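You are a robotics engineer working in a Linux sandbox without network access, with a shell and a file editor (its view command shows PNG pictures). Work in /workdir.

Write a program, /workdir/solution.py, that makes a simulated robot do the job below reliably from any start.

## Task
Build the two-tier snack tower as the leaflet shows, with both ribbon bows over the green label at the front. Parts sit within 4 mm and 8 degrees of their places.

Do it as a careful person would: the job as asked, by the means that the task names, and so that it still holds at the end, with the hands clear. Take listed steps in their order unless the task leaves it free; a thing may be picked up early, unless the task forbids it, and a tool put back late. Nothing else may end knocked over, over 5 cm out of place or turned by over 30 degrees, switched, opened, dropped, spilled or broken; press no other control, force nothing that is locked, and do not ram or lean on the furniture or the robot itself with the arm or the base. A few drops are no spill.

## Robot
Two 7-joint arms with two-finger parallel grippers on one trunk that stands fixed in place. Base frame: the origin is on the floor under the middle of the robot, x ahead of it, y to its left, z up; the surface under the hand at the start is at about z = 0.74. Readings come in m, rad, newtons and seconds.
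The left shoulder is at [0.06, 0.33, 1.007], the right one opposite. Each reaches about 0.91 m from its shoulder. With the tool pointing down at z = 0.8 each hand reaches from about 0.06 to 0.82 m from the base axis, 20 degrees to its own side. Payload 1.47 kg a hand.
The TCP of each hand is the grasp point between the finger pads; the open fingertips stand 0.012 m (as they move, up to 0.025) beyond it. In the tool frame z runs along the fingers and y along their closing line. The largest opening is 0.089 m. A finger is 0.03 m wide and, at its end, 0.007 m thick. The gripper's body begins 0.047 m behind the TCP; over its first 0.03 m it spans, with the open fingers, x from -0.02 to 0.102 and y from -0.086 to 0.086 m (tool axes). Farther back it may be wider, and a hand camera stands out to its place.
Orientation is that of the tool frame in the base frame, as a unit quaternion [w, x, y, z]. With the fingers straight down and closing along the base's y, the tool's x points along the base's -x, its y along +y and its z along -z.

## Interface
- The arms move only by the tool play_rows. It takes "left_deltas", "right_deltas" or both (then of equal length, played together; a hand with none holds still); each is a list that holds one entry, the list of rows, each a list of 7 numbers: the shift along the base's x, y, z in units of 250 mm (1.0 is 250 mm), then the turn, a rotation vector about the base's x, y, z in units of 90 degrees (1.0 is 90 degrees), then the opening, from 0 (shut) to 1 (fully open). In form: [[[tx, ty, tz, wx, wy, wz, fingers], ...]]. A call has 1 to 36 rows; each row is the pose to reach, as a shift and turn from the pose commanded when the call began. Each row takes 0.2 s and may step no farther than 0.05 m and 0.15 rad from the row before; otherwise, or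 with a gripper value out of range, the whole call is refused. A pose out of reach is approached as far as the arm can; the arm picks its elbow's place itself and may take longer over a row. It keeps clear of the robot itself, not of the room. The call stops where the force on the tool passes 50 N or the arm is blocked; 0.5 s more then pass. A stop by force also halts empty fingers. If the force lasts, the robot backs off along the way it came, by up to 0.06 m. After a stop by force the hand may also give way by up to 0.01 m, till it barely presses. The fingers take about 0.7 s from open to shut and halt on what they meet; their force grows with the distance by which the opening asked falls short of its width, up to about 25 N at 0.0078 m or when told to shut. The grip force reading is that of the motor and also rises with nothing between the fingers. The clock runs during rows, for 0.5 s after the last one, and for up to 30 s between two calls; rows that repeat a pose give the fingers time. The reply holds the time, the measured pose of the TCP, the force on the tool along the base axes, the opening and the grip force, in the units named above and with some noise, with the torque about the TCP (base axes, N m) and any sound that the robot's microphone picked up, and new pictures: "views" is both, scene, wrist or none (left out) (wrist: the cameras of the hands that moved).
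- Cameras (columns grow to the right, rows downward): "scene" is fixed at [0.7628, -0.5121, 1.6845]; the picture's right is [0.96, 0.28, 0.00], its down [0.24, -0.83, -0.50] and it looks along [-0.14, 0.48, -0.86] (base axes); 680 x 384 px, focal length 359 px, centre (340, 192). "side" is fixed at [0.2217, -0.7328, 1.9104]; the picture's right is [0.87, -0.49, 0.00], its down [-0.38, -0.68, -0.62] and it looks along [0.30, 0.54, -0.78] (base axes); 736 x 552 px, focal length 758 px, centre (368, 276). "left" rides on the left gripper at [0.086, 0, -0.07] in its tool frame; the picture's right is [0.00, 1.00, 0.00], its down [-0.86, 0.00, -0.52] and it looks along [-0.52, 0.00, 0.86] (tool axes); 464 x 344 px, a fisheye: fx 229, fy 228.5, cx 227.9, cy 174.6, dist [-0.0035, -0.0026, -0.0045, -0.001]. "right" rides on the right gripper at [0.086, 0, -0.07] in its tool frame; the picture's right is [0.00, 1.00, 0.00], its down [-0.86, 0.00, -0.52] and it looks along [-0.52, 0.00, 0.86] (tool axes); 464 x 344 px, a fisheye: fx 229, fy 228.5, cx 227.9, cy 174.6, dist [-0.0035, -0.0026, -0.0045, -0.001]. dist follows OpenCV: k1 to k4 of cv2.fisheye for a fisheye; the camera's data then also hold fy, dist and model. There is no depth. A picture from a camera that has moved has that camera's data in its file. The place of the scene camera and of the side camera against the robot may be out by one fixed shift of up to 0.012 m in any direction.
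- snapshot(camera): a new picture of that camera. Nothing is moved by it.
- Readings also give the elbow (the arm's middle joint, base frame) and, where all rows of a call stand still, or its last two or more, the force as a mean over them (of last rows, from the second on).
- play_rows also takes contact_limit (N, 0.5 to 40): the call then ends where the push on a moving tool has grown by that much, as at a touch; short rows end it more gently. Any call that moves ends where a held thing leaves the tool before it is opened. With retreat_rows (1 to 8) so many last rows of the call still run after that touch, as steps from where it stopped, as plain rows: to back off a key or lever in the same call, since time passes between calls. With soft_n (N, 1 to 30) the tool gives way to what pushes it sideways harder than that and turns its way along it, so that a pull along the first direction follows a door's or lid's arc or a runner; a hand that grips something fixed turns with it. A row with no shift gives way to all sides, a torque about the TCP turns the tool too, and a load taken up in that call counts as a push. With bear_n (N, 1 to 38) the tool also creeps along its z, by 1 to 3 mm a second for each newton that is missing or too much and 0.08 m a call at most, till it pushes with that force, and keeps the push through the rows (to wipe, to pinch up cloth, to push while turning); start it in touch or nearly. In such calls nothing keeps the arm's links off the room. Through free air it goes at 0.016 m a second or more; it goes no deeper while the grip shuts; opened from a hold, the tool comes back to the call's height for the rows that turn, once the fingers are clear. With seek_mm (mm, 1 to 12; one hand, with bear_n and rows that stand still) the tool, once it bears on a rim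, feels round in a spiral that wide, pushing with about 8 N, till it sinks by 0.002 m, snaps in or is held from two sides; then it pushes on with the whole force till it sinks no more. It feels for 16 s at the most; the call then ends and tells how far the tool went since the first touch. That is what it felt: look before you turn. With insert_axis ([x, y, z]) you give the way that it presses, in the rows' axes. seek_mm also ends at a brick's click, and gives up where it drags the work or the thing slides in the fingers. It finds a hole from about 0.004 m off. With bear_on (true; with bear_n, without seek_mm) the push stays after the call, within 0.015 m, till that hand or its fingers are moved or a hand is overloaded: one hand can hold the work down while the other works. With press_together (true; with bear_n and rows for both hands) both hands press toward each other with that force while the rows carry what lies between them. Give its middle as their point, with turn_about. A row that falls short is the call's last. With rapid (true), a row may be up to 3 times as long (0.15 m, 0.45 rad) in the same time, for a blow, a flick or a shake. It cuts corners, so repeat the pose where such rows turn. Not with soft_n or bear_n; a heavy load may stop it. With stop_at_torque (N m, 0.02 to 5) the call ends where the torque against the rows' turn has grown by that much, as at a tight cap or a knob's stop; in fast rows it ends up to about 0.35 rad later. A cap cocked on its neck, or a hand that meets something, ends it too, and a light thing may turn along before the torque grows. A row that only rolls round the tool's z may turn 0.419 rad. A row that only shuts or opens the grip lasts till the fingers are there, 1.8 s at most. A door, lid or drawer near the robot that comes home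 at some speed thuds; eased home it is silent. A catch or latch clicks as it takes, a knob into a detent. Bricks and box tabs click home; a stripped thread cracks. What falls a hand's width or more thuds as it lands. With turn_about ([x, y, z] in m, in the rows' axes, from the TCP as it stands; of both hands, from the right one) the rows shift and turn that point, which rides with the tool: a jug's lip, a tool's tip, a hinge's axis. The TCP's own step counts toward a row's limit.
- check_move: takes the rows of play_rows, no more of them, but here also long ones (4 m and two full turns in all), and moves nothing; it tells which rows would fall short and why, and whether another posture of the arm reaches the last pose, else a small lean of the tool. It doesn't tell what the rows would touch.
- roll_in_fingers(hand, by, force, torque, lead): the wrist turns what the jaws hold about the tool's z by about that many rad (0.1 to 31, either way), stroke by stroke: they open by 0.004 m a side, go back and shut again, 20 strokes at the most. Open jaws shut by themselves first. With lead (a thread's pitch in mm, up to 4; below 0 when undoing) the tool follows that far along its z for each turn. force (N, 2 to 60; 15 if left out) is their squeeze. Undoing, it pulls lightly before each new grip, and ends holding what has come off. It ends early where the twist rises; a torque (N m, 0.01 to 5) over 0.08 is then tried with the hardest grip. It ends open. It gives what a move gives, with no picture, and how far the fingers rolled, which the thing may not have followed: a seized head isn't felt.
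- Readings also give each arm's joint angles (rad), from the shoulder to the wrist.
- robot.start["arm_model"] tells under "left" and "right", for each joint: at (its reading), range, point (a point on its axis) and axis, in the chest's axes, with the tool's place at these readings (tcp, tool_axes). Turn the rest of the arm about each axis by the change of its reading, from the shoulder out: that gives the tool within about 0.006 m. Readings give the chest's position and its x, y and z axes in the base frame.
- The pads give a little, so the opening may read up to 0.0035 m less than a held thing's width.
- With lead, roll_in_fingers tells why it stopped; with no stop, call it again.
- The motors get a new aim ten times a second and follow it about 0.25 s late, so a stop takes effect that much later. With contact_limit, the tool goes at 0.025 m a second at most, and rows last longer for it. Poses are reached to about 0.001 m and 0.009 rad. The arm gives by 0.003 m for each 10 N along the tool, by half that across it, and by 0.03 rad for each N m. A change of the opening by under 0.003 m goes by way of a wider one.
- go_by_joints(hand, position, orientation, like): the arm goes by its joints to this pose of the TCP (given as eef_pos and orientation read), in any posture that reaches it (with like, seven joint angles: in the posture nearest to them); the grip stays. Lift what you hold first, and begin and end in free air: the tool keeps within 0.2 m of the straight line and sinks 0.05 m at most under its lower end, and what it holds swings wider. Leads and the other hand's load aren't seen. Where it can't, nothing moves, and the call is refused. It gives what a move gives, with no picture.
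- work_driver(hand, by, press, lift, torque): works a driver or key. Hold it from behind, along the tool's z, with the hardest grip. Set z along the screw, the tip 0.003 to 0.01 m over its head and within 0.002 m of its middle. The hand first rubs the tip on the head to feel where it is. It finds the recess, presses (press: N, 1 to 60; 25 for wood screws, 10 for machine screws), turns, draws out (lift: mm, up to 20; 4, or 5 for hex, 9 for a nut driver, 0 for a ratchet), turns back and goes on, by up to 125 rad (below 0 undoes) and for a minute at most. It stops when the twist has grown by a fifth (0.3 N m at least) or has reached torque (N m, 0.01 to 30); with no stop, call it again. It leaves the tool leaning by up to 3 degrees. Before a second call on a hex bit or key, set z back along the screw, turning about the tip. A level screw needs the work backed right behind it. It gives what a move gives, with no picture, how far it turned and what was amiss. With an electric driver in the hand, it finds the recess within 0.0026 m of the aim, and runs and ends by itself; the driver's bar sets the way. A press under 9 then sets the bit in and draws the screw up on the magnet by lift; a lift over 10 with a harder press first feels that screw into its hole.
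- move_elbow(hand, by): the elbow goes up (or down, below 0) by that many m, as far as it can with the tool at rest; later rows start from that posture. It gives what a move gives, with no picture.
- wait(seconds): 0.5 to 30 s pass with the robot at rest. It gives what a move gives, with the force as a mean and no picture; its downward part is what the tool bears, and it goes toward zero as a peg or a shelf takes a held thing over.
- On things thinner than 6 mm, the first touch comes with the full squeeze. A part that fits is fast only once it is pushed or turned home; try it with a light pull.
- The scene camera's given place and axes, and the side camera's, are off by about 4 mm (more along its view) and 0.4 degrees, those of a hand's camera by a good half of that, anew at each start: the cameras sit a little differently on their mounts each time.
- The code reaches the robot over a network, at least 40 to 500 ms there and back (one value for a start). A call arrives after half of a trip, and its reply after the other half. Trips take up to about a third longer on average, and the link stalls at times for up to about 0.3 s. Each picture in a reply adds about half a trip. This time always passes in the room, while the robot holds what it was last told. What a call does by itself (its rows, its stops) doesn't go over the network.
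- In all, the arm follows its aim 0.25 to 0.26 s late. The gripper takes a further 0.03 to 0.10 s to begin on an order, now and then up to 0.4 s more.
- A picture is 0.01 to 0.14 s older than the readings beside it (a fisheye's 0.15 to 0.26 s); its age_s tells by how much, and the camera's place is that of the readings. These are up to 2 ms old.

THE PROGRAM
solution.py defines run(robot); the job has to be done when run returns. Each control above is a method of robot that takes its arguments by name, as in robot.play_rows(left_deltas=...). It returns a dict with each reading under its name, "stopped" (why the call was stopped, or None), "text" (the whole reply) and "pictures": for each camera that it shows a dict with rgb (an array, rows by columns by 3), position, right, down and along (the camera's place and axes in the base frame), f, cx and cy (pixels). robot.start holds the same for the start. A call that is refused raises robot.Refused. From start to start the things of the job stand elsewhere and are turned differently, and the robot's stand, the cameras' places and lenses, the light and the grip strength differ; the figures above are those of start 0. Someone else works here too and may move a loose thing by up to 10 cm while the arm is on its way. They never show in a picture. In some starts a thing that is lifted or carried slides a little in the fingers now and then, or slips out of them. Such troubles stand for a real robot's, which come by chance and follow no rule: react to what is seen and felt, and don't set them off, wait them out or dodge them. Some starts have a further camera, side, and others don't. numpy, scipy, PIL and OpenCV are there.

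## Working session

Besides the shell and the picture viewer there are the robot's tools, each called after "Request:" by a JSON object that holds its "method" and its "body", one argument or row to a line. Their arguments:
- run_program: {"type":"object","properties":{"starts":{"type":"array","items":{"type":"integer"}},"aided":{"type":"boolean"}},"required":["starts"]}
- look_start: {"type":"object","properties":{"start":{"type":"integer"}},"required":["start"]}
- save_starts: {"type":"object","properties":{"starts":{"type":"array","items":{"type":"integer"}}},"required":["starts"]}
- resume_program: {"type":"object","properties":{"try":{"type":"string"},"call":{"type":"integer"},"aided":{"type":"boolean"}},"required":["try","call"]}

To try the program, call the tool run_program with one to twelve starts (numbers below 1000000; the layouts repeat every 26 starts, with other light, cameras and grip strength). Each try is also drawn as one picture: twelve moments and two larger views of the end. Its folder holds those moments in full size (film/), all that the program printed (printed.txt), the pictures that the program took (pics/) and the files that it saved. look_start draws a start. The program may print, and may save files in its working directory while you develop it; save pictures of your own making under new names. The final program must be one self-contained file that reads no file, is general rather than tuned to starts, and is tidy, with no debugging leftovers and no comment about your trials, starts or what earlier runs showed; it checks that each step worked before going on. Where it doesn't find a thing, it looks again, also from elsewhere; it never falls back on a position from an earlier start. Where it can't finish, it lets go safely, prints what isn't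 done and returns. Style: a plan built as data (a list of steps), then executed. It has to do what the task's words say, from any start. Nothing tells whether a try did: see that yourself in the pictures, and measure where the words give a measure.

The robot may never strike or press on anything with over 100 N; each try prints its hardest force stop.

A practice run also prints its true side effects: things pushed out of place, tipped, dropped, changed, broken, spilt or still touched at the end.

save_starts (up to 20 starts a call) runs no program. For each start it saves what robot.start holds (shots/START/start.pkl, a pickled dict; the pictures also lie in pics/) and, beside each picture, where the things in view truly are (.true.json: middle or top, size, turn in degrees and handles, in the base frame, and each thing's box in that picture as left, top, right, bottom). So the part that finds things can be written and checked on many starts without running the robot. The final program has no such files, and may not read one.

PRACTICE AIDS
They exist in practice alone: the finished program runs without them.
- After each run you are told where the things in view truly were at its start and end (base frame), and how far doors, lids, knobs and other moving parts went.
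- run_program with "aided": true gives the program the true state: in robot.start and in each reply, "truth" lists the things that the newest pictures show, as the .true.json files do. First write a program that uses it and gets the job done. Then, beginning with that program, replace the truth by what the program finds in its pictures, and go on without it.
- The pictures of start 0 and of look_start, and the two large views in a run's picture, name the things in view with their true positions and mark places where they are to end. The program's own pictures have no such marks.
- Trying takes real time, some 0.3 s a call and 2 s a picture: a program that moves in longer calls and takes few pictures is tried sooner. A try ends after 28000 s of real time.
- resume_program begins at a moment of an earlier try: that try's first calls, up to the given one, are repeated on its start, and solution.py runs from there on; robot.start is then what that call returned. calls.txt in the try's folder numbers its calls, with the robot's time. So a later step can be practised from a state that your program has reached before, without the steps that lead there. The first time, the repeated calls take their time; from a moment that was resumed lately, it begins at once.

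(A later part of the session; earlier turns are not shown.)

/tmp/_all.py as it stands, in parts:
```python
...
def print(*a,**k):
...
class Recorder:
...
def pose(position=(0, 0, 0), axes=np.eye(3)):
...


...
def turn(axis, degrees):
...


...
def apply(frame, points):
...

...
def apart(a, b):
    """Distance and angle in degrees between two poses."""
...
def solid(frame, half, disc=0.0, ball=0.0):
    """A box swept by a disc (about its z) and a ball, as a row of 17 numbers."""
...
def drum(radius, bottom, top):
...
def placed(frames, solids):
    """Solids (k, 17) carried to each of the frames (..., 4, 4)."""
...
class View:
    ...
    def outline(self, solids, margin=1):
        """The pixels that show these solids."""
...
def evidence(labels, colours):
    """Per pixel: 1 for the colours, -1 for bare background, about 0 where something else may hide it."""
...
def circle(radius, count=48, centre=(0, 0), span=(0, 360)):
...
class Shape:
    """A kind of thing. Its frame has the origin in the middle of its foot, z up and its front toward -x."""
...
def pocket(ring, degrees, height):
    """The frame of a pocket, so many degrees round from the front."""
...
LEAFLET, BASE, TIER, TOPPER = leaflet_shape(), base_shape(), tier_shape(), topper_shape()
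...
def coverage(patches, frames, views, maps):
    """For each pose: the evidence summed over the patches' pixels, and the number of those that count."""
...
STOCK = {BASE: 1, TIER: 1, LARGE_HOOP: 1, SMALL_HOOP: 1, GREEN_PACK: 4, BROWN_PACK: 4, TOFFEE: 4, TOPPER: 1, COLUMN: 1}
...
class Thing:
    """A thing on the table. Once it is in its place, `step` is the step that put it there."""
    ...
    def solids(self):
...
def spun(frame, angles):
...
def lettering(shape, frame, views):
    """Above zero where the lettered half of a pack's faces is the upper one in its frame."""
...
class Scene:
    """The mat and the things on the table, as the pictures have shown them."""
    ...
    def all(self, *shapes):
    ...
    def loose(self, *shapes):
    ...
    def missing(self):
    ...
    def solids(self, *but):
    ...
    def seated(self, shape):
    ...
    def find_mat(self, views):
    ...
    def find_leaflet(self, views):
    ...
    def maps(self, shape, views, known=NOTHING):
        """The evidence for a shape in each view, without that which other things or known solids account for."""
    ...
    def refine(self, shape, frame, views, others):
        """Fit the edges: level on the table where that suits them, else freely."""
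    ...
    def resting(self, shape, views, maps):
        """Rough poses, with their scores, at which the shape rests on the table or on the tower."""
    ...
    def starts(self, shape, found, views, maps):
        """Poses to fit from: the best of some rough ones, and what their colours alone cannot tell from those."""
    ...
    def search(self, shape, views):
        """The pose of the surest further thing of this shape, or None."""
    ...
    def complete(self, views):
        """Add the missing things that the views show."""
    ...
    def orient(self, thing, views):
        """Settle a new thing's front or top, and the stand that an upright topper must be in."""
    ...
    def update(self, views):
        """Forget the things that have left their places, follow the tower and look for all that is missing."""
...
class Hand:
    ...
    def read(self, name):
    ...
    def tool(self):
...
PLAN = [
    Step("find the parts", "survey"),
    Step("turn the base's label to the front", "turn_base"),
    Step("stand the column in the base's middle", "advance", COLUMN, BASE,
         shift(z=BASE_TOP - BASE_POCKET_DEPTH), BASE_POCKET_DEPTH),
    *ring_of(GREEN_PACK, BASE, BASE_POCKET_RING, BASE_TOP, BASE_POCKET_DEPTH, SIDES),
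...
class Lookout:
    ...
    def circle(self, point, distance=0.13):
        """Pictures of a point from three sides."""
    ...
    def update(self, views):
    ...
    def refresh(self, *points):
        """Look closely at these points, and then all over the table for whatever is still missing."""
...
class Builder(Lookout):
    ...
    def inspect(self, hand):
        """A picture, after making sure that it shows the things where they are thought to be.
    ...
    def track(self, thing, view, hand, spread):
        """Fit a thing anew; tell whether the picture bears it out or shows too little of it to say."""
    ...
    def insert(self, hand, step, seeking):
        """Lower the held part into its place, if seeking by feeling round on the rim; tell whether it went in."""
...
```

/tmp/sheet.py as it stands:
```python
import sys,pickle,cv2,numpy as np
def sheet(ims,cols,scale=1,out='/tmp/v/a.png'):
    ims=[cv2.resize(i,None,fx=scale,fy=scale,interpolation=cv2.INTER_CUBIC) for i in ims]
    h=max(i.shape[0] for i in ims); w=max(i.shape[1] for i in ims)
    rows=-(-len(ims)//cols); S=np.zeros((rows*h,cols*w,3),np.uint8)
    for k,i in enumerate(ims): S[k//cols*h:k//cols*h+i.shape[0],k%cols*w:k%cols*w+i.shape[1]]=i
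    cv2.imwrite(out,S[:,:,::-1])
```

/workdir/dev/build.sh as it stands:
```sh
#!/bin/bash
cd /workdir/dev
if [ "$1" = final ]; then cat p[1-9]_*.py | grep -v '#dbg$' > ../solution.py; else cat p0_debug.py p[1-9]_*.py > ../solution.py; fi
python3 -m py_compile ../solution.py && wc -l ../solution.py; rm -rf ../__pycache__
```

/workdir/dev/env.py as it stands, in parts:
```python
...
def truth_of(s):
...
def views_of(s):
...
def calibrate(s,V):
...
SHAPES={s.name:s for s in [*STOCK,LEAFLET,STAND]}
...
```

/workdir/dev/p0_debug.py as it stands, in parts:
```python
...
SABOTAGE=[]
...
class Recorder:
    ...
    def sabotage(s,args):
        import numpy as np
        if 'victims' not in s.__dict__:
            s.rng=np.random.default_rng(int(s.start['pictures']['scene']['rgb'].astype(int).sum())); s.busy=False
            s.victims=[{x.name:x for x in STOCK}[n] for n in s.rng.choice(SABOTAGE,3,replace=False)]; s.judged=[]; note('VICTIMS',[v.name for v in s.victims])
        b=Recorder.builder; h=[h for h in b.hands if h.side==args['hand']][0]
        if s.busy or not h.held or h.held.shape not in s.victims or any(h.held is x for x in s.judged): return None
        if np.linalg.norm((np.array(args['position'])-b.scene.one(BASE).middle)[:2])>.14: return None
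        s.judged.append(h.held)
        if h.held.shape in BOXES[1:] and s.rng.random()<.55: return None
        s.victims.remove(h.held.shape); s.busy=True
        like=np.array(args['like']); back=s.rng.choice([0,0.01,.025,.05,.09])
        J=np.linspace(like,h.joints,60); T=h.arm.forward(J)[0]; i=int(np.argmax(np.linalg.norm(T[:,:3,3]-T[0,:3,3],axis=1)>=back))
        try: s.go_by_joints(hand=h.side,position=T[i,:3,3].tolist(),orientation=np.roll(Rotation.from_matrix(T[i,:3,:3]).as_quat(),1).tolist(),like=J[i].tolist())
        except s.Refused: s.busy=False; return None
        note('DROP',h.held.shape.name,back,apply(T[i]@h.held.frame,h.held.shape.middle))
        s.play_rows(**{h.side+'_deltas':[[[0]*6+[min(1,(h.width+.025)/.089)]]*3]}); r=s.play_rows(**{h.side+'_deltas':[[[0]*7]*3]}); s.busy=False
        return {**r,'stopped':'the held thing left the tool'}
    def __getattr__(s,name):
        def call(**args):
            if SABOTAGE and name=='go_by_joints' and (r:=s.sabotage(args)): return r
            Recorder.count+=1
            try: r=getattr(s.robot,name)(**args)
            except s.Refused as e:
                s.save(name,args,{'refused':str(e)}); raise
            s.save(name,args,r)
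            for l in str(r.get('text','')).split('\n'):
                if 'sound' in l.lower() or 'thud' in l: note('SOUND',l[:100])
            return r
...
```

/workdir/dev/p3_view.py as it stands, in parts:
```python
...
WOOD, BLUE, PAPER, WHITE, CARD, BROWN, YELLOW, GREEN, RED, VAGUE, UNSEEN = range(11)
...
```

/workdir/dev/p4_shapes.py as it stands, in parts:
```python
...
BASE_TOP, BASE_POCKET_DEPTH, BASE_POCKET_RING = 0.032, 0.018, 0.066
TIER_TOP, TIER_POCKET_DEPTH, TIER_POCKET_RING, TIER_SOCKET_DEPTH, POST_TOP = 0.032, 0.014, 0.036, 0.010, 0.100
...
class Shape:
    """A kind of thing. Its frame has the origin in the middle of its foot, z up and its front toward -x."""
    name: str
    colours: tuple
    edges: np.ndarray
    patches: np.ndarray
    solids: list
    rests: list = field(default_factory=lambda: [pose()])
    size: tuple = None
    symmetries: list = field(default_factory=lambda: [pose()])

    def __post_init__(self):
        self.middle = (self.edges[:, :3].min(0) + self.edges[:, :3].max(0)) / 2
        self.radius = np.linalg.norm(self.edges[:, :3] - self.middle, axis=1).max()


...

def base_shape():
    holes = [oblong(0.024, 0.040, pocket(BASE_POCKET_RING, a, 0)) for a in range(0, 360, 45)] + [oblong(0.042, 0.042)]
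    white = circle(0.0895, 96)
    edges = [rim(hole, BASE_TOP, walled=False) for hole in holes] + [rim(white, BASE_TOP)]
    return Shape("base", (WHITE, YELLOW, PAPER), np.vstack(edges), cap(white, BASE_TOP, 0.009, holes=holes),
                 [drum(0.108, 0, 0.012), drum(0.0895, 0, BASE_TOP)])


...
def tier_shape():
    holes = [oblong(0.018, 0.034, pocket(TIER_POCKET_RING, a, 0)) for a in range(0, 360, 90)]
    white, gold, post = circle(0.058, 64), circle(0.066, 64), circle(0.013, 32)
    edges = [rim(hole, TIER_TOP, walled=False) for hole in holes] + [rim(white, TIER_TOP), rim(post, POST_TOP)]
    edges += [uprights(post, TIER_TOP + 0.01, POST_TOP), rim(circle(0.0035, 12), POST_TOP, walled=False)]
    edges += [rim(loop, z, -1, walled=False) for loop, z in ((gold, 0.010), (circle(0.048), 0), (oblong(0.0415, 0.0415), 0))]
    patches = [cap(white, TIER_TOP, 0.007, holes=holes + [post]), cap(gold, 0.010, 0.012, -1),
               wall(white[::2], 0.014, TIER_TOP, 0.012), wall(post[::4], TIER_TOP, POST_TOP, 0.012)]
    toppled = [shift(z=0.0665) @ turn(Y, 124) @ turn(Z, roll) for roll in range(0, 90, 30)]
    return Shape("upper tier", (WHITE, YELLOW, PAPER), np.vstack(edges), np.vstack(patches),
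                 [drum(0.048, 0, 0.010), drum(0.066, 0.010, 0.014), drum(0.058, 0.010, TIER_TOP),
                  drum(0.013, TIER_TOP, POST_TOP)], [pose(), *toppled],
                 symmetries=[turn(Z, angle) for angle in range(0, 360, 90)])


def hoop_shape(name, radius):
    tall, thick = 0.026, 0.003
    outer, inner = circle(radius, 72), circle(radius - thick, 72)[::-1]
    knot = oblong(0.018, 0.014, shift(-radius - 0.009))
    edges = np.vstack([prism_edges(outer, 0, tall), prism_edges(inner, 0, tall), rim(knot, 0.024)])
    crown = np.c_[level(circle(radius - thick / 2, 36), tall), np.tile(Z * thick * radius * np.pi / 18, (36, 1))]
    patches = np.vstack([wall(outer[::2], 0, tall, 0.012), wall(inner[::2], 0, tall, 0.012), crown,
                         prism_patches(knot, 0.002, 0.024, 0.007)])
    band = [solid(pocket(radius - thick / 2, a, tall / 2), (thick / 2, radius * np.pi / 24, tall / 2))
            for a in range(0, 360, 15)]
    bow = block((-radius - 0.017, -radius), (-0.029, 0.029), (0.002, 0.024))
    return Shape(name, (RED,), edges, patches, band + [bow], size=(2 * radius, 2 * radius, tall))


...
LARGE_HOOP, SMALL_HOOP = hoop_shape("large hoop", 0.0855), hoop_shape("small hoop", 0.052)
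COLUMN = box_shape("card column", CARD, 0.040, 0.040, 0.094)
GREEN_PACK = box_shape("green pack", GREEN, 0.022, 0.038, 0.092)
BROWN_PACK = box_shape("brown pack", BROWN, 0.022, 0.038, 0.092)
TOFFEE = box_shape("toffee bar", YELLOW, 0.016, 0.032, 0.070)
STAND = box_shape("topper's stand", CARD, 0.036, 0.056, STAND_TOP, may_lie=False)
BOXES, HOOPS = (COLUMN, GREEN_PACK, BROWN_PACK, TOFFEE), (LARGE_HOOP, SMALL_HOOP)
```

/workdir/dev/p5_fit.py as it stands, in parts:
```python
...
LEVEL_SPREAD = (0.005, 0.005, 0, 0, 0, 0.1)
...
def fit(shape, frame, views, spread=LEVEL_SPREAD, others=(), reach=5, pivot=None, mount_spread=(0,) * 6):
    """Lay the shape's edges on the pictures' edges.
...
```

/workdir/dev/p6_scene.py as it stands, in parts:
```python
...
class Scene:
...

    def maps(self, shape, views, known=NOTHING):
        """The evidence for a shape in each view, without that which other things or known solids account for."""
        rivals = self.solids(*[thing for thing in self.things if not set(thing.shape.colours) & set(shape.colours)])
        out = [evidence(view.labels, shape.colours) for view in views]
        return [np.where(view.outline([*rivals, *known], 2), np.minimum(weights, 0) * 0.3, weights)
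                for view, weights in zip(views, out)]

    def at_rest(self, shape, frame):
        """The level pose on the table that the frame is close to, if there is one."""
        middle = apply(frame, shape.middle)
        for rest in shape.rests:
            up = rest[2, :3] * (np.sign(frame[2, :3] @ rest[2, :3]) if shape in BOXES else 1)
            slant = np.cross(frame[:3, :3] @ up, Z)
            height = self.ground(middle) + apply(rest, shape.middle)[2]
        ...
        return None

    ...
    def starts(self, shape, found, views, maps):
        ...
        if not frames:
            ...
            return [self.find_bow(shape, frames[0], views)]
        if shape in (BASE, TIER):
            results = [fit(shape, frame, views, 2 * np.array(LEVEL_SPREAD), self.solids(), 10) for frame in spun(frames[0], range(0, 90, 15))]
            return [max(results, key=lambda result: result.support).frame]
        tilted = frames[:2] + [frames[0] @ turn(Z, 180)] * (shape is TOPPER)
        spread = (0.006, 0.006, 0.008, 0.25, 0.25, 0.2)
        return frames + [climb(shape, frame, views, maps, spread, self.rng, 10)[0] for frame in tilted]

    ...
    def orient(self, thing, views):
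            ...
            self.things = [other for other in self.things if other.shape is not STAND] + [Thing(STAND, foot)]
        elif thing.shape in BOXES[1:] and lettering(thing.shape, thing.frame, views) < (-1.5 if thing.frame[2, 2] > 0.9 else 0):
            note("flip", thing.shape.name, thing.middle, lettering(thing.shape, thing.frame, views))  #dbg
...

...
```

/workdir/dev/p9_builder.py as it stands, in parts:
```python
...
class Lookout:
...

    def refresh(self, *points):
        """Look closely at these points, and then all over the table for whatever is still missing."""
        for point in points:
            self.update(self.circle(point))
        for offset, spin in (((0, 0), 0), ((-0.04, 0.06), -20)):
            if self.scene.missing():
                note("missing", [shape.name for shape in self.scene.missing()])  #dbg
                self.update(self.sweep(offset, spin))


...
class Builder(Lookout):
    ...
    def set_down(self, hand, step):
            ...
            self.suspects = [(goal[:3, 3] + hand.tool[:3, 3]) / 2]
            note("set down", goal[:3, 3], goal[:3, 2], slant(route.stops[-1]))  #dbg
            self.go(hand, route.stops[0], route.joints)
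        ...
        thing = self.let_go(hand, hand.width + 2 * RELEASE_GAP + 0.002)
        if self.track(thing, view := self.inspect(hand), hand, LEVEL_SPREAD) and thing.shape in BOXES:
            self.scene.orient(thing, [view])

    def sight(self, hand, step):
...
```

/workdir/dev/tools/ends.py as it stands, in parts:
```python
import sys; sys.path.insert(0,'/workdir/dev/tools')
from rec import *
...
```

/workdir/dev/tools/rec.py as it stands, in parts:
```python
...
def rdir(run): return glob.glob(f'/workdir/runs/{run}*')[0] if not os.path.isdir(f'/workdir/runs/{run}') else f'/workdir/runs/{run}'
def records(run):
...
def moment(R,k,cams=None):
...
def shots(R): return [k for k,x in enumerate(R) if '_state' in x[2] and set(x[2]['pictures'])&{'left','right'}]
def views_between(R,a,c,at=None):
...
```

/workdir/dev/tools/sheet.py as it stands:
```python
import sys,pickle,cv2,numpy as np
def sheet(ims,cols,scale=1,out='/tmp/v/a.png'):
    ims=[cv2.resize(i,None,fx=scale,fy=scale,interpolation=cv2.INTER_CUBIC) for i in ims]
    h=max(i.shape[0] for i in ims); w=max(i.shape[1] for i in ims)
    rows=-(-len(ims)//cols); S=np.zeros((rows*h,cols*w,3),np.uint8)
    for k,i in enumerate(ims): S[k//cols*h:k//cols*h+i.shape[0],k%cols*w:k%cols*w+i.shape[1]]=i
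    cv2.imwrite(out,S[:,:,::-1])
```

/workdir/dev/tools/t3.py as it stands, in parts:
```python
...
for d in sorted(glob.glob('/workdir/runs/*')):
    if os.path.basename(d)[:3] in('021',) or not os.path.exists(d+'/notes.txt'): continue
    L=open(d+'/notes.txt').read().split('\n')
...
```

```bash
cd /workdir/dev; grep -n "DROP\|flip\|search brown\|set down\|fetch.*brown\|TRUTH" ../runs/021_start72/notes.txt | cut -c1-140 | tail -28; cat > /tmp/t.py <<'E'
import sys; sys.path.insert(0,'/workdir/dev/tools')
from rec import *
for run in ('021_start72','021_start75','021_start53','020_start43','020_start46','020_start51','020_start60','019_start48','019_start49'):
    L=open(rdir(run)+'/notes.txt').read().split('\n'); R=records(run); S=shots(R)
    for i,l in enumerate(L):
        if ' set down ' in l:
            k=int(l[1:l.index(']')]); nxt=[x for x in L[i:] if ' track ' in x]
            if not nxt: continue
            kt=int(nxt[0][1:nxt[0].index(']')]); name=' '.join(nxt[0].split()[2:4])
            if name=='card column' or name not in SHAPES or SHAPES[name] not in BOXES: continue
            p=np.array([float(x) for x in l.split('[')[2].split(']')[0].split()]); out=[]
            for c in [x for x in S if x>=k][:7]:
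                b,h,v=moment(R,c); T=[t for t in b.scene.loose(SHAPES[name]) if np.linalg.norm(t.frame[:2,3]-p[:2])<.015]
                f=h.tool@h.held.frame if h.held and h.held.shape.name==name else T[0].frame if T else None
                out.append('-' if f is None else ('H' if h.held else '')+'%.1f'%lettering(SHAPES[name],f,[v]))
            print(run,k,name,out)
E
python3 /tmp/t.py
```

```text
16:[35] search brown pack [0.5325 0.158  0.795 ] 7795 0.91 0.81
17:[35] search brown pack [0.7981 0.4086 0.786 ] 4699 0.91 0.78
18:[35] search brown pack [0.7996 0.2159 0.786 ] 4846 0.88 0.78
19:[35] search brown pack [0.6419 0.4174 0.786 ] 4299 0.9 0.83
38:[63] set down [0.3982 0.0436 0.74  ] [-0.  0.  1.] 60
48:[83] set down [0.3982 0.0436 0.74  ] [-0. -0.  1.] 45
114:[193] fetch right brown pack [0.5325 0.158  0.795 ] slant 8.54e-07 0.022 0.007 0.119
125:[213] fetch left brown pack [0.6419 0.4174 0.786 ] slant 0 0.022 0.007 1.59e-06
132:[231] search brown pack [0.6721 0.4401 0.759 ] 2247 0.93 0.83
134:[231] fetch left brown pack [0.7996 0.2159 0.786 ] slant 15 0.022 0.007 0.000514
137:[241] DROP brown pack 0.09 [0.7076 0.0507 0.9176]
142:[250] search brown pack [0.757  0.0114 0.768 ] 2605 0.93 0.87
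144:[250] fetch left brown pack [0.7981 0.4086 0.786 ] slant 15 0.022 0.007 0.00233
164:[279] fetch left brown pack [0.6721 0.4401 0.759 ] slant 45 0.022 0.007 1.15
167:[289] set down [0.3982 0.0436 0.74  ] [-0. -0.  1.] 45
173:[298] fetch right brown pack [0.3988 0.0435 0.786 ] slant 0 0.022 0.007 1.88e-05
184:[317] fetch left brown pack [0.757  0.0114 0.768 ] slant 15 0.022 0.007 0.639
187:[327] set down [0.3825 0.0004 0.759 ] [0.34 0.94 0.  ] 15
193:[336] fetch left brown pack [0.3987 0.0429 0.759 ] slant 45 0.022 0.007 1.22
199:[351] search brown pack [0.3621 0.0017 0.759 ] 3210 0.89 0.76
201:[351] fetch left brown pack [0.3621 0.0017 0.759 ] slant 45 0.022 0.007 1.31
204:[360] set down [0.3982 0.0436 0.74  ] [-0. -0.  1.] 45
210:[369] fetch right brown pack [0.398  0.0442 0.786 ] slant 0 0.022 0.007 6.21e-05
236:[419] DROP upper tier 0.09 [ 0.5985 -0.1472  0.9624]
333:[1060] TRUTH 16 [(('chocolate wafer pack', 0.55, -0.01), 180), (('chocolate wafer pack', 0.55, -0.11), 180), (('toffee bar', 0.41, -0.1)
021_start72 289 brown pack ['H0.0', '0.0', '0.0', '0.0', 'H0.0', 'H0.0', '-']
021_start72 327 brown pack ['H0.0', '0.0', '0.0', '0.0', '0.0', '0.0', '0.0']
021_start72 360 brown pack ['H0.0', '0.0', '0.0', '0.0', 'H0.0', 'H0.0', '-']
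021_start75 165 green pack ['H0.0', '0.0', '0.0', '0.0', 'H0.0', 'H0.0', '-']
021_start75 266 brown pack ['H0.0', '0.0', '0.0', '0.0', 'H0.0', '-', '-']
021_start75 286 brown pack ['H0.0', '0.0', '8.8', '20.4', 'H38.8', '-', '-']
021_start75 304 brown pack ['H38.8', '11.9', '11.9', '27.5', 'H51.4', '-', '-']
021_start75 322 brown pack ['H51.4', '21.0', '0.0', '0.0', 'H0.0', '0.0', '0.0']
021_start75 339 brown pack ['H0.0', '0.0', '0.0', '0.0', 'H0.0', '-', '-']
021_start75 357 brown pack ['H0.0', '0.0', '10.0', '30.5', 'H49.4', '-', '-']
021_start75 375 brown pack ['H49.4', '17.1', '15.7', '25.5', 'H36.2', '18.8', '0.0']
021_start75 392 brown pack ['H36.2', '18.8', '0.0', '0.0', 'H0.0', '0.0', '9.8']
021_start75 409 brown pack ['H0.0', '0.0', '9.8', '20.9', 'H0.0', '-', '-']
021_start75 427 brown pack ['H0.0', '15.5', '0.0', '0.0', 'H0.0', '-', '-']
021_start75 445 brown pack ['H0.0', '0.0', '8.6', '0.0', 'H45.4', '-', '-']
021_start75 463 brown pack ['H45.4', '11.4', '10.8', '27.0', 'H46.0', '-']
021_start75 481 brown pack ['H46.0', '17.5']
020_start43 134 green pack ['H177.7', '66.4', '0.0', '0.0', 'H0.0', 'H0.0', '-']
020_start43 171 brown pack ['H0.0', '0.0', '0.0', '0.0', 'H0.0', 'H0.0', 'H0.0']
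020_start43 338 toffee bar ['H30.3', '9.6', '9.5', '28.2', 'H46.5', 'H60.3', '-']
020_start46 418 toffee bar ['H12.7', '2.0', '10.0', '20.5', 'H40.3', 'H34.7', '-']
020_start51 123 green pack ['H0.0', '0.0', '0.0', '0.0', 'H0.0', '-', '-']
020_start51 141 green pack ['H0.0', '0.0', '0.0', '0.0', 'H0.0', 'H0.0', '-']
020_start51 224 brown pack ['H0.0', '0.0', '0.0', '0.0', 'H0.0', '-', '-']
020_start51 241 brown pack ['H0.0', '0.0', '0.0', '0.0', 'H0.0', 'H0.0', '-']
020_start51 280 brown pack ['H0.0', '24.8', '25.0', '32.6', 'H18.2', '-', '-']
020_start51 298 brown pack ['H18.2', '6.5', '0.0', '0.0', 'H0.0', 'H0.0', '-']
020_start60 136 green pack ['H170.5', '26.6', '30.0', '104.2', 'H0.0', '-', '-']
020_start60 156 green pack ['H0.0', '65.2', '0.0', '0.0', 'H0.0', 'H0.0', '-']
020_start60 253 brown pack ['H130.4', '32.5', '21.9', '56.6', 'H0.0', '-', '-']
020_start60 271 brown pack ['H0.0', '46.7', '0.0', '0.0', 'H0.0', 'H0.0', '-']
020_start60 369 toffee bar ['H0.0', '0.0', '8.1', '20.0', 'H53.4', 'H55.9', '-']
020_start60 429 toffee bar ['H41.3', '16.3', '8.0', '16.4', 'H37.6', 'H66.5', 'H58.5']
019_start48 225 brown pack ['H193.9', '28.6', '24.0', '20.1', 'H0.0', '-', '-']
019_start48 244 brown pack ['H0.0', '4.6', '0.0', '0.0', 'H0.0', 'H0.0', '-']
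019_start48 385 toffee bar ['H0.0', '0.0', '10.4', '22.3', 'H68.4', 'H44.9', '-']
019_start49 124 green pack ['H0.0', '0.0', '0.0', '0.0', 'H0.0', 'H0.0', '-']
019_start49 242 brown pack ['H0.0', '0.0', '0.0', '0.0', 'H0.0', 'H0.0', 'H0.0']
```

```bash
cd /workdir/dev; awk -F'[][]' '($2>=213 && $2<=231)||($2>=336 && $2<=351)' ../runs/021_start72/notes.txt | cut -c1-170; cat > /tmp/e.py <<'E'
import sys; sys.path.insert(0,'tools'); from ed import *
sub('p9','''        if self.track(thing, view := self.inspect(hand), hand, LEVEL_SPREAD) and thing.shape in BOXES:
            self.scene.orient(thing, [view])
''','''        if self.track(thing, view := self.inspect(hand), hand, LEVEL_SPREAD) and thing.shape in SNACKS:
            legible = lettering(thing.shape, thing.frame, [view])
            self.scene.orient(thing, [view] if legible else self.circle(thing.middle, 0.17))
''')
sub('p4','BOXES, HOOPS = (COLUMN, GREEN_PACK, BROWN_PACK, TOFFEE), (LARGE_HOOP, SMALL_HOOP)','SNACKS, HOOPS = (GREEN_PACK, BROWN_PACK, TOFFEE), (LARGE_HOOP, SMALL_HOOP)\nBOXES = (COLUMN, *SNACKS)')
E
python3 /tmp/e.py; sed -i 's/BOXES\[1:\]/SNACKS/g' p*.py; grep -n "SNACKS" p*.py | cut -c1-150
```

```text
[213] follow base [-0.07 -0.15  0.  ] 0.0203 1 98
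[213] track brown pack [ 0.91  0.4  -0.13] 0.829 0.911 45
[213] STEP put a brown pack at the back left of the base 393
[213] fetch left brown pack [0.6419 0.4174 0.786 ] slant 0 0.022 0.007 1.59e-06
[217] track brown pack [ 0.32 -0.05  0.  ] 1.48 0.826 69
[221] gripped -0.0002 [-0.1  -0.27 -0.3 ] 0.222 [ 0.3 -0.1  0.2]
[224] SOUND heard: thud
[224] short left [0.04 0.15 0.  ] stopped (left hand): the held thing left the tool; the commanded pose is now the measured  [-1.5 -4.   0.6]
[224] Trouble, put a brown pack at the back left of the base: the brown pack slipped out of the fingers.
[231] follow base [-0.76  0.09  0.  ] 0.0365 0.93 442
[231] search brown pack [0.6721 0.4401 0.759 ] 2247 0.93 0.83
[231] STEP put a brown pack at the back left of the base 425
[231] fetch left brown pack [0.7996 0.2159 0.786 ] slant 15 0.022 0.007 0.000514
[336] track brown pack [ 0.65 -0.8   0.  ] 0.284 0.848 46
[336] STEP put a brown pack at the front left of the base 592
[336] fetch left brown pack [0.3987 0.0429 0.759 ] slant 45 0.022 0.007 1.22
[340] track brown pack [-0.09 -0.33  0.  ] 0.762 0.683 41
[342] gone brown pack [0.3992 0.0424 0.759 ] 0 5394 0.311 45
[342] Trouble, put a brown pack at the front left of the base: the brown pack is not where it was.
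[351] gone brown pack [0.3992 0.0424 0.759 ] 349 3464 0.34 206
[351] follow base [-0.73  0.72  0.  ] 0.208 0.938 320
[351] search brown pack [0.3621 0.0017 0.759 ] 3210 0.89 0.76
[351] STEP put a brown pack at the front left of the base 620
[351] fetch left brown pack [0.3621 0.0017 0.759 ] slant 45 0.022 0.007 1.31
p0_debug.py:36:        if h.held.shape in SNACKS and s.rng.random()<.55: return None
p4_shapes.py:200:SNACKS, HOOPS = (GREEN_PACK, BROWN_PACK, TOFFEE), (LARGE_HOOP, SMALL_HOOP)
p4_shapes.py:201:BOXES = (COLUMN, *SNACKS)
p6_scene.py:259:        elif thing.shape in SNACKS and lettering(thing.shape, thing.frame, views) < (-1.5 if thing.frame[2, 2] > 0.9 else 0):
p6_scene.py:266:        for thing in [thing for thing in self.all(*STOCK) if not thing.step or thing.shape in SNACKS]:
p9_builder.py:340:        if self.track(thing, view := self.inspect(hand), hand, LEVEL_SPREAD) and thing.shape in SNACKS:
```

```bash
cd /workdir/dev; cat > /tmp/e.py <<'E'
import sys; sys.path.insert(0,'tools'); from ed import *
sub('p4','''    """A kind of thing. Its frame has the origin in the middle of its foot, z up and its front toward -x."""
''','''    """A kind of thing. Its frame has the origin in the middle of its foot, z up and its front toward -x.

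    `rests` are the poses in which it can stay on a level floor, and `gilt` the golden solids of a white thing.
    """
''')
sub('p4','''    symmetries: list = field(default_factory=lambda: [pose()])
''','''    symmetries: list = field(default_factory=lambda: [pose()])
    gilt: list = None
''')
sub('p4','''def base_shape():''','''def band(inner, outer, bottom, top):
    """A ring, as a list of solids."""
    half = (outer - inner) / 2, outer * np.pi / 24, (top - bottom) / 2
    return [solid(pocket((inner + outer) / 2, angle, (bottom + top) / 2), half) for angle in range(0, 360, 15)]


def base_shape():''')
sub('p4','''[drum(0.108, 0, 0.012), drum(0.0895, 0, BASE_TOP)])''','''[drum(0.108, 0, 0.012), drum(0.0895, 0, BASE_TOP)], gilt=band(0.0895, 0.108, 0, 0.012))''')
cut('p4','''    return Shape("upper tier"''','def hoop_shape','''    solids = [drum(0.048, 0, 0.010), drum(0.066, 0.010, 0.014), drum(0.058, 0.010, TIER_TOP), drum(0.013, TIER_TOP, POST_TOP)]
    return Shape("upper tier", (WHITE, YELLOW, PAPER), np.vstack(edges), np.vstack(patches), solids, [pose(), *toppled],
                 symmetries=[turn(Z, angle) for angle in range(0, 360, 90)], gilt=band(0.058, 0.066, 0.010, 0.014) + solids[-1:])


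''')
cut('p4','    band = [solid(pocket(radius','    bow = block','')
sub('p4','patches, band + [bow], size','patches, band(radius - thick, radius, 0, tall) + [bow], size')
cut('p6','    def maps(self','    def at_rest','''    def maps(self, shape, views, known=()):
        """The evidence for a shape in each view, without that which other things or known solids account for."""
        rivals = list(known)
        for thing in self.things:
            if set(thing.shape.colours) & set(shape.colours):
                gilt = shape.colours == (YELLOW,) and thing.frame[2, 2] > 0.9 and thing.shape.gilt
                rivals += list(placed(thing.frame, gilt or thing.shape.solids))
        out = [evidence(view.labels, shape.colours) for view in views]
        return [np.where(view.outline(rivals, 2), np.minimum(weights, 0) * 0.3, weights) for view, weights in zip(views, out)]

''')
cut('p9','    def refresh(self','        for offset, spin in (((0, 0), 0), ((-0.04, 0.06), -20)):','''    def refresh(self, *points):
        """Look closely at these points, and then on the tower and all over the table for whatever is still missing."""
        for point in points:
            self.update(self.circle(point))
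        if self.scene.missing() and self.scene.seated(COLUMN):
            self.update(self.circle(self.scene.seated(COLUMN).middle + 0.03 * X))
''')
sub('p0',"s.rng.choice(SABOTAGE,3,replace=False)","s.rng.choice(SABOTAGE,4,replace=False)")
sub('p0',"            Recorder.count+=1\n","            Recorder.count+=1\n            if SABOTAGE and Recorder.count>1050: raise RuntimeError('too long')\n")
sub('p0',"s.rng.random()<.55: return None","s.rng.random()<.4: return None")
E
python3 /tmp/e.py; ./build.sh; cat tools/runscene.sh tools/runfake.sh; sed -n 1,40p tools/scenetest.py | cut -c1-200
```

```text
2333 ../solution.py
export OMP_NUM_THREADS=1 OPENBLAS_NUM_THREADS=1; T=/workdir/dev/tools/scenetest.py; (python3 $T 4 22 3 5 > /tmp/o1 &  python3 $T 9 13 14 16 23 > /tmp/o2; wait); cat /tmp/o1 /tmp/o2 | awk '/search/{ if ($(NF-1)<0.72 || $NF<0.55 || /cresc/) print; next} /leaflet/{next} {print}'
export OMP_NUM_THREADS=1 OPENBLAS_NUM_THREADS=1; T=/workdir/dev/tools/fake.py; (timeout 560 python3 $T -q $(seq 0 2 25) > /tmp/o1 2>&1 &  timeout 560 python3 $T -q $(seq 1 2 25) > /tmp/o2 2>&1; wait); cat /tmp/o1 /tmp/o2 | awk '/^==/{print; n=0; next} /Not done/{next} {if(n++<3) print substr($0,1,150)}'
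import sys,time; sys.path.insert(0,'/workdir/dev')
from env import *
for s in map(int,sys.argv[1:]):
    V=views_of(s); calibrate(s,V); r=room_of(s); S=Scene(PLAN); t0=time.time()
    S.find_mat(V); print(s,'mat',S.mat[:3,3]-r,heading(S.mat))
    S.find_leaflet(V); S.complete(V)
    print('time',time.time()-t0,[x.name for x in S.missing()])
    for th in S.all(*HOOPS,TOPPER,TIER,BASE,LEAFLET): print('  ',th.shape.name,th.frame[:3,3]-r,round(heading(th.frame),1),th.frame[:3,2])
    for t in truth_of(s):
        if t['name'][:3] in KIND:
            sh=KIND[t['name'][:3]]
            if not S.all(sh): continue
            th=min(S.all(sh),key=lambda x:np.linalg.norm(x.middle-t['centre']))
            e=(th.middle-t['centre'])*1e3
            if t['tilt'] or np.abs(e).max()>1.8 or th.frame[2,2]<0: print(f"  {t['name'][:4]} err {(th.middle-t['centre'])*1e3} tilt {t['tilt']} {np.degrees(np.arccos(th.frame[2,2].clip(-1,1))):.0f} t
    pickle.dump([(t.shape.name,t.frame) for t in S.things],open(f'/tmp/scene{s}.pkl','wb'))
```

```bash
cd /workdir/dev; time bash tools/runfake.sh | paste - - | cut -c1-200
```

```text
Traceback (most recent call last):	  File "/workdir/dev/tools/fake.py", line 60, in <module>
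Traceback (most recent call last):	  File "/workdir/dev/tools/fake.py", line 60, in <module>
Traceback (most recent call last):	  File "/workdir/dev/tools/fake.py", line 60, in <module>
Traceback (most recent call last):	  File "/workdir/dev/tools/fake.py", line 60, in <module>
Traceback (most recent call last):	  File "/workdir/dev/tools/fake.py", line 60, in <module>
Traceback (most recent call last):	  File "/workdir/dev/tools/fake.py", line 60, in <module>
== 12: left 0 picks 18 x0 cpu 17 clock 390	Traceback (most recent call last):
  File "/workdir/dev/tools/fake.py", line 60, in <module>	    try: left=b.build(); b.withdraw()
== 14: left 1 picks 5 x0 cpu 4 clock 121	Traceback (most recent call last):
  File "/workdir/dev/tools/fake.py", line 60, in <module>	    try: left=b.build(); b.withdraw()
== 16: left 1 picks 4 x0 cpu 5 clock 103	Traceback (most recent call last):
  File "/workdir/dev/tools/fake.py", line 60, in <module>	    try: left=b.build(); b.withdraw()
== 18: left 1 picks 5 x0 cpu 6 clock 122	Traceback (most recent call last):
  File "/workdir/dev/tools/fake.py", line 60, in <module>	    try: left=b.build(); b.withdraw()
== 20: left 1 picks 15 x0 cpu 16 clock 345	Traceback (most recent call last):
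  File "/workdir/dev/tools/fake.py", line 60, in <module>	    try: left=b.build(); b.withdraw()
== 22: left 1 picks 10 x0 cpu 10 clock 241	Traceback (most recent call last):
  File "/workdir/dev/tools/fake.py", line 60, in <module>	    try: left=b.build(); b.withdraw()
== 24: left 1 picks 10 x0 cpu 10 clock 245	== 1: left 0 picks 18 x0 cpu 16 clock 402
Traceback (most recent call last):	  File "/workdir/dev/tools/fake.py", line 60, in <module>
Traceback (most recent call last):	  File "/workdir/dev/tools/fake.py", line 60, in <module>
Traceback (most recent call last):	  File "/workdir/dev/tools/fake.py", line 60, in <module>
Traceback (most recent call last):	  File "/workdir/dev/tools/fake.py", line 60, in <module>
Traceback (most recent call last):	  File "/workdir/dev/tools/fake.py", line 60, in <module>
Traceback (most recent call last):	  File "/workdir/dev/tools/fake.py", line 60, in <module>
Traceback (most recent call last):	  File "/workdir/dev/tools/fake.py", line 60, in <module>
Traceback (most recent call last):	  File "/workdir/dev/tools/fake.py", line 60, in <module>
Traceback (most recent call last):	  File "/workdir/dev/tools/fake.py", line 60, in <module>
Traceback (most recent call last):	  File "/workdir/dev/tools/fake.py", line 60, in <module>
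Traceback (most recent call last):	  File "/workdir/dev/tools/fake.py", line 60, in <module>
Traceback (most recent call last):	  File "/workdir/dev/tools/fake.py", line 60, in <module>
real	1m43.452s
user	3m15.282s
sys	0m1.463s
```

```bash
cd /workdir/dev; head -30 /tmp/o1 | cut -c1-160 | tail -18; sed -n 40,66p tools/fake.py | cut -c1-220
```

```text
    ~~~~~~~~~~~~~^^^^^^^^^^^^
  File "/tmp/_all.py", line 2154, in set_down
    legible = lettering(thing.shape, thing.frame, [view])
  File "/tmp/_all.py", line 956, in lettering
    sight = apply(inv(frame), view.eye[:3, 3]) - shape.middle
                              ^^^^^^^^
AttributeError: 'NoneType' object has no attribute 'eye'
== 0: left 1 picks 9 x0 cpu 9 clock 209
Traceback (most recent call last):
  File "/workdir/dev/tools/fake.py", line 60, in <module>
    try: left=b.build(); b.withdraw()
              ~~~~~~~^^
  File "/tmp/_all.py", line 2308, in build
    if self.attempt(getattr(self, step.action), step):
       ~~~~~~~~~~~~^^^^^^^^^^^^^^^^^^^^^^^^^^^^^^^^^^
  File "/tmp/_all.py", line 2287, in attempt
    action(step)
    ~~~~~~^^^^^^
Scene.orient=lambda *a:None; Scene.follow=lambda *a:True
if __name__=='__main__':
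    quiet='-q' in sys.argv
    if quiet:
        def note_(*a):
            if a[0] in('refused','short') and 'touch' not in map(str,a): note(*a)
        env.note=note_
    for n in [int(a) for a in sys.argv[1:] if a!='-q']:
        t0=time.process_time(); b=B(Fake(start_of(n))); b.n=n; b.picks=0
        try: left=b.build(); b.withdraw()
        except Exception: traceback.print_exc(); left=['crash']
        print(f'== {n}: left {len(left)} picks {b.picks} x{getattr(b.link.robot,"cross",0)} cpu {time.process_time()-t0:.0f} clock {b.link.state["clock"]:.0f}',flush=True)
```

```bash
cd /workdir/dev; sed -i 's/^Scene.orient=lambda \*a:None;/env.lettering=lambda *a:0; Scene.orient=lambda *a:None;/' tools/fake.py; grep -n "^import env\|import env" tools/fake.py | head -2; time bash tools/runfake.sh | paste - - | cut -c1-200; bash tools/runscene.sh | grep -v "^   \|search" | cut -c1-150 | head -50
```

```text
4:import env
== 0: left 0 picks 18 x0 cpu 16 clock 434	== 2: left 0 picks 18 x0 cpu 14 clock 446
== 4: left 0 picks 25 x1 cpu 27 clock 712	== 6: left 0 picks 20 x0 cpu 21 clock 520
== 8: left 0 picks 22 x0 cpu 25 clock 610	== 10: left 0 picks 20 x1 cpu 19 clock 522
== 12: left 0 picks 18 x0 cpu 17 clock 390	== 14: left 0 picks 20 x0 cpu 18 clock 511
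== 16: left 0 picks 19 x0 cpu 17 clock 466	== 18: left 0 picks 20 x0 cpu 18 clock 512
== 20: left 0 picks 18 x0 cpu 17 clock 426	== 22: left 0 picks 21 x0 cpu 20 clock 546
== 24: left 0 picks 22 x0 cpu 29 clock 592	== 1: left 0 picks 18 x0 cpu 16 clock 402
== 3: left 0 picks 25 x0 cpu 27 clock 728	== 5: left 0 picks 20 x0 cpu 15 clock 496
== 7: left 0 picks 19 x0 cpu 19 clock 463	== 9: left 0 picks 22 x0 cpu 22 clock 551
== 11: left 0 picks 21 x0 cpu 18 clock 519	== 13: left 0 picks 23 x1 cpu 24 clock 647
== 15: left 0 picks 20 x0 cpu 20 clock 491	== 17: left 0 picks 18 x0 cpu 17 clock 424
== 19: left 0 picks 22 x0 cpu 22 clock 574	== 21: left 0 picks 20 x0 cpu 19 clock 500
== 23: left 0 picks 20 x0 cpu 17 clock 496	== 25: left 0 picks 23 x0 cpu 24 clock 624
4 mat [-0.0024 -0.0004  0.74  ] 0.0
[0] flip green pack [0.3819 0.3163 0.751 ] -19.2
[0] flip toffee bar [0.8351 0.3626 0.748 ] -11.5
[0] flip toffee bar [0.518  0.5069 0.748 ] -11
time 44.35780620574951 ['upper tier']
  pand err [-0.0899  0.2528  0.    ] tilt 90 90 top [-1.  0.] at [0.382, 0.316]
  choc err [-0.8805 -0.0877  0.    ] tilt 90 90 top [0. 1.] at [0.69, 0.593]
  pand err [-0.1028 -2.3805 -0.4061] tilt 63 66 top [0.  0.9] at [0.688, 0.509]
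  toff err [ 15.0195  84.8665 -36.    ] tilt 0 90 top [-0.1  1. ] at [0.503, 0.422]
  toff err [0.0195 0.8665 0.    ] tilt 90 90 top [-0.1  1. ] at [0.518, 0.506]
  toff err [0.0946 0.5987 0.    ] tilt 90 90 top [1.  0.1] at [0.835, 0.362]
22 mat [-0.0027 -0.0012  0.74  ] 0.0
[0] flip brown pack [0.5181 0.5385 0.751 ] -23.9
time 43.09536600112915 []
  choc err [ 0.1401 -0.5084 -0.    ] tilt 90 90 top [-0.1  1. ] at [0.518, 0.539]
3 mat [-0.0065  0.0094  0.74  ] 0.0
[0] flip brown pack [0.383  0.2397 0.759 ] -8.1
time 51.50936412811279 ['upper tier', 'crescent topper']
  pand err [ 0.0449 -0.4128  0.    ] tilt 90 90 top [-1.  0.] at [0.852, 0.185]
  choc err [-0.8833 -0.8435  0.    ] tilt 90 90 top [ 1.  -0.1] at [0.836, 0.262]
  choc err [ 0.1339 -0.214   0.    ] tilt 90 90 top [0.2 1. ] at [0.779, 0.449]
  choc err [ 0.019  -0.2816  0.    ] tilt 90 90 top [-1.  0.] at [0.383, 0.24]
5 mat [-0.0038 -0.005   0.74  ] 0.0
[0] flip green pack [0.8349 0.3236 0.751 ] -33.5
time 43.87922716140747 ['upper tier']
  pand err [-1.1384  0.5623  0.    ] tilt 90 90 top [1.  0.1] at [0.836, 0.323]
  toff err [ 177.0919 -151.9472    0.    ] tilt 0 0 top [0. 0.] at [0.493, 0.34]
9 mat [-0.0026 -0.0001  0.74  ] 0.0
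[0] flip green pack [ 0.3973 -0.0714  0.751 ] -62.9
time 48.224207639694214 ['upper tier']
  pand err [0.3113 0.6241 0.    ] tilt 90 90 top [-1. -0.] at [0.397, -0.072]
  toff err [80.0214 56.5593 -9.    ] tilt 0 0 top [0. 0.] at [0.618, 0.446]
  card err [ 1.0132 -0.1811  0.    ] tilt 90 90 top [ 0.9 -0.4] at [0.385, 0.213]
13 mat [-0.0029  0.0001  0.74  ] 0.0
[0] flip green pack [0.6162 0.48   0.751 ] -40
[0] flip green pack [0.8447 0.4134 0.759 ] -3.08
[0] flip toffee bar [0.4047 0.0263 0.756 ] -3.76
time 50.115010023117065 ['upper tier']
  pand err [-0.2511 -0.649   0.    ] tilt 90 90 top [1.  0.2] at [0.845, 0.414]
  pand err [ 0.1929 -0.4418  0.    ] tilt 90 90 top [-1.   0.1] at [0.391, 0.286]
  pand err [ 0.1614 -2.0393  0.    ] tilt 90 90 top [0. 1.] at [0.616, 0.482]
  toff err [  90.4436 -184.8524    0.    ] tilt 0 0 top [-0. -0.] at [0.521, 0.366]
  toff err [ 0.6963 -0.74    0.    ] tilt 90 90 top [-1.  -0.1] at [0.404, 0.027]
14 mat [-0.0022 -0.0002  0.74  ] 0.0
[0] flip toffee bar [0.8235 0.3893 0.748 ] -10.7
time 51.77627611160278 ['upper tier', 'toffee bar', 'crescent topper']
  pand err [ 0.157  -0.4031  0.    ] tilt 90 90 top [-1.  -0.2] at [0.375, 0.076]
  toff err [ 120.8866 -100.5572    0.    ] tilt 0 0 top [-0.  0.] at [0.522, 0.44]
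  toff err [0.5286 0.3418 0.    ] tilt 90 90 top [1.  0.1] at [0.823, 0.389]
16 mat [-0.0031  0.0008  0.74  ] 0.0
real	4m24.525s
user	8m36.129s
sys	0m3.178s
```

```bash
cd /workdir/dev; cat > /tmp/t.py <<'E'
import sys; sys.path.insert(0,'/workdir/dev')
from env import *
for s in (4,5):
    V=views_of(s); calibrate(s,V); S=Scene(PLAN); S.find_mat(V); S.find_leaflet(V); S.things.append(Thing(BASE,S.search(BASE,V)))
    print([t['centre'] for t in truth_of(s) if 'upper' in t['name']])
    maps=S.maps(TIER,V); found=S.resting(TIER,V,maps)
    for f,sc in sorted(found,key=lambda p:-p[1])[:6]: print(apply(f,TIER.middle),round(f[2,2],2),round(sc),coverage(TIER.patches,f,V,maps)[1])
    for st in S.starts(TIER,found,V,maps):
        r=S.refine(TIER,st,V,S.solids()); print(apply(r.frame,TIER.middle),r.frame[2,2],r.support,coverage(TIER.patches,r.frame,V,maps))
E
python3 /tmp/t.py
```

```text
[0] leaflet [0.18 0.   0.  ] 0.0195 0.929
[0] search base resting [0.5946 0.0401 0.781 ] 1 3.69 0.97
[[0.69, -0.15, 0.799]]
[ 0.7012 -0.1368  0.7875] -0.56 31656 [50705.2571]
[ 0.702  -0.1346  0.7875] -0.56 31620 [49064.2724]
[ 0.6691 -0.1507  0.7875] -0.56 31484 [49645.6266]
[ 0.7013 -0.1347  0.7875] -0.56 31381 [49845.1977]
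[ 0.7021 -0.1438  0.7875] -0.56 31329 [50780.1325]
[ 0.6756 -0.1496  0.7875] -0.56 31302 [50447.7267]
[ 0.7035 -0.1478  0.7885] -0.5367297920650548 0.2955145118733509 (array([28499.7896]), array([47391.2326]))
[0] leaflet [0.18 0.01 0.  ] 0.131 0.769
[0] search base resting [0.4752 0.0778 0.781 ] 1 3.7 0.98
[[0.69, -0.15, 0.799]]
[ 0.7034 -0.1374  0.7875] -0.56 23936 [39967.1196]
[ 0.6989 -0.1527  0.7875] -0.56 23830 [38365.6815]
[ 0.6875 -0.1466  0.799 ] 1.0 23829 [26555.882]
[ 0.6875 -0.1465  0.799 ] 1.0 23827 [26575.3882]
[ 0.701  -0.1508  0.7875] -0.56 23735 [38579.4495]
[ 0.7012 -0.1501  0.7875] -0.56 23729 [38595.3749]
[ 0.705  -0.1503  0.7875] -0.5591929034707465 0.2905441098784997 (array([23255.3954]), array([37927.0422]))
```

```bash
cd /workdir/dev; cat > /tmp/e.py <<'E'
import sys; sys.path.insert(0,'tools'); from ed import *
cut('p6','''        if shape in (BASE, TIER):
            results''','        tilted = frames','''        if shape in (BASE, TIER):
            attitudes = {round(frame[2, 2]): frame for frame, _ in found[::-1]}
            return [max((fit(shape, start, views, 2 * np.array(LEVEL_SPREAD), self.solids(), 10)
                         for start in spun(frame, range(0, 90, 15))), key=lambda result: result.support).frame
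                    for frame in attitudes.values()]
''')
E
python3 /tmp/e.py; python3 /tmp/t.py | grep -v "^\[ 0.[0-9]* *-0.[0-9]* *0.7875\] -0.56"; bash tools/runscene.sh > /tmp/scene.txt; grep -v "^   \|search\|flip" /tmp/scene.txt | awk '/^time|mat/{print; next} {gsub(/[\[\]]/," "); if ($3*$3>6||$4*$4>6||$5*$5>6) print}' | cut -c1-150 | head -50; cat /tmp/o1 /tmp/o2 | grep "leaning\|search upper"
```

```text
[0] leaflet [0.18 0.   0.  ] 0.0195 0.929
[0] search base resting [0.5946 0.0401 0.781 ] 1 3.69 0.97
[[0.69, -0.15, 0.799]]
[ 0.7035 -0.1478  0.7885] -0.5367297920650548 0.2955145118733509 (array([28499.7896]), array([47391.2326]))
[ 0.6897 -0.1499  0.799 ] 0.9999999999999998 0.9288194444444444 (array([29083.0043]), array([31902.5136]))
[0] leaflet [0.18 0.01 0.  ] 0.131 0.769
[0] search base resting [0.4752 0.0778 0.781 ] 1 3.7 0.98
[[0.69, -0.15, 0.799]]
[ 0.6875 -0.1466  0.799 ] 1.0 23829 [26555.882]
[ 0.6875 -0.1465  0.799 ] 1.0 23827 [26575.3882]
[ 0.705  -0.1503  0.7875] -0.5591929034707465 0.2905441098784997 (array([23255.3954]), array([37927.0422]))
[ 0.6908 -0.1495  0.799 ] 0.9999999999999999 0.8704195432819968 (array([23617.4719]), array([26307.8785]))
4 mat [-0.0024 -0.0004  0.74  ] 0.0
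time 44.81991744041443 []
  pand err  -0.5801 -3.5571  1.6017  tilt 63 65 top  0.  0.9  at  0.688, 0.509 
22 mat [-0.0027 -0.0012  0.74  ] 0.0
time 43.26399517059326 []
3 mat [-0.0065  0.0094  0.74  ] 0.0
time 48.340731382369995 []
5 mat [-0.0038 -0.005   0.74  ] 0.0
time 46.66357374191284 []
9 mat [-0.0026 -0.0001  0.74  ] 0.0
time 47.05871224403381 []
13 mat [-0.0029  0.0001  0.74  ] 0.0
time 50.16246724128723 []
14 mat [-0.0022 -0.0002  0.74  ] 0.0
time 45.576629400253296 []
16 mat [-0.0031  0.0008  0.74  ] 0.0
time 48.671367168426514 []
23 mat [-0.0025 -0.0051  0.74  ] 0.0
time 44.77383589744568 []
[0] search upper tier resting [ 0.6897 -0.1499  0.799 ] 1 3.38 0.93
[0] search upper tier resting [ 0.6897 -0.1502  0.799 ] 1 3.31 0.86
[0] search upper tier resting [ 0.6864 -0.2389  0.799 ] 1 3.37 0.9
[0] search upper tier resting [ 0.6908 -0.1495  0.799 ] 1 3.28 0.87
[0] search upper tier resting [ 0.6901 -0.1498  0.799 ] 1 3.31 0.85
[0] search upper tier resting [ 0.6908 -0.1993  0.799 ] 1 3.38 0.91
[0] search upper tier resting [ 0.6898 -0.1497  0.799 ] 1 3.35 0.88
[0] search upper tier resting [ 0.6893 -0.2487  0.799 ] 1 3.31 0.85
[0] search upper tier resting [ 0.7405 -0.1994  0.799 ] 1 3.19 0.77
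```

```bash
cd /workdir/dev; cat > tools/surveytest.py <<'E'
from rec import *
import env,time
env.note=lambda *a: print('   ',*a[:4]) if 'leaning' in map(str,a) else None
for run in sys.argv[1:]:
    R=records(run); S=shots(R); k=next(x for x in S if len(R[x][2]['_state']['things'])>3)
    b,V=views_between(R,0,k-1); old=b.scene.things; sc=Scene(PLAN); sc.mat=b.scene.mat; sc.things=[t for t in old if t.shape is LEAFLET]; t0=time.process_time()
    sc.complete(V); bad=[]
    for t in old:
        if t.shape in STOCK:
            c=[min((apart(n.frame@s@pose(t.shape.middle),t.frame@pose(t.shape.middle)) for s in t.shape.symmetries),key=lambda x:x[1]) for n in sc.all(t.shape)]
            d=min(c,default=(9,999))
            if d[0]>.002 or d[1]>3: bad.append((t.shape.name,round(d[0]*1e3,1),round(d[1])))
    print(run,len(V),round(time.process_time()-t0),[s.name for s in sc.missing()],bad,flush=True)
E
export OMP_NUM_THREADS=1 OPENBLAS_NUM_THREADS=1; (python3 tools/surveytest.py $(ls ../runs | grep "^019\|^020" | head -15) > /tmp/o1 2>&1 & python3 tools/surveytest.py $(ls ../runs | grep "^020\|^021" | tail -15) > /tmp/o2 2>&1; wait); cat /tmp/o1 /tmp/o2 | sed 's/np.float64//g' | cut -c1-200
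```

```text
Still running in the background as job /tmp/bash_jobs.1000/b89453ebe960 (pid 7621).
```

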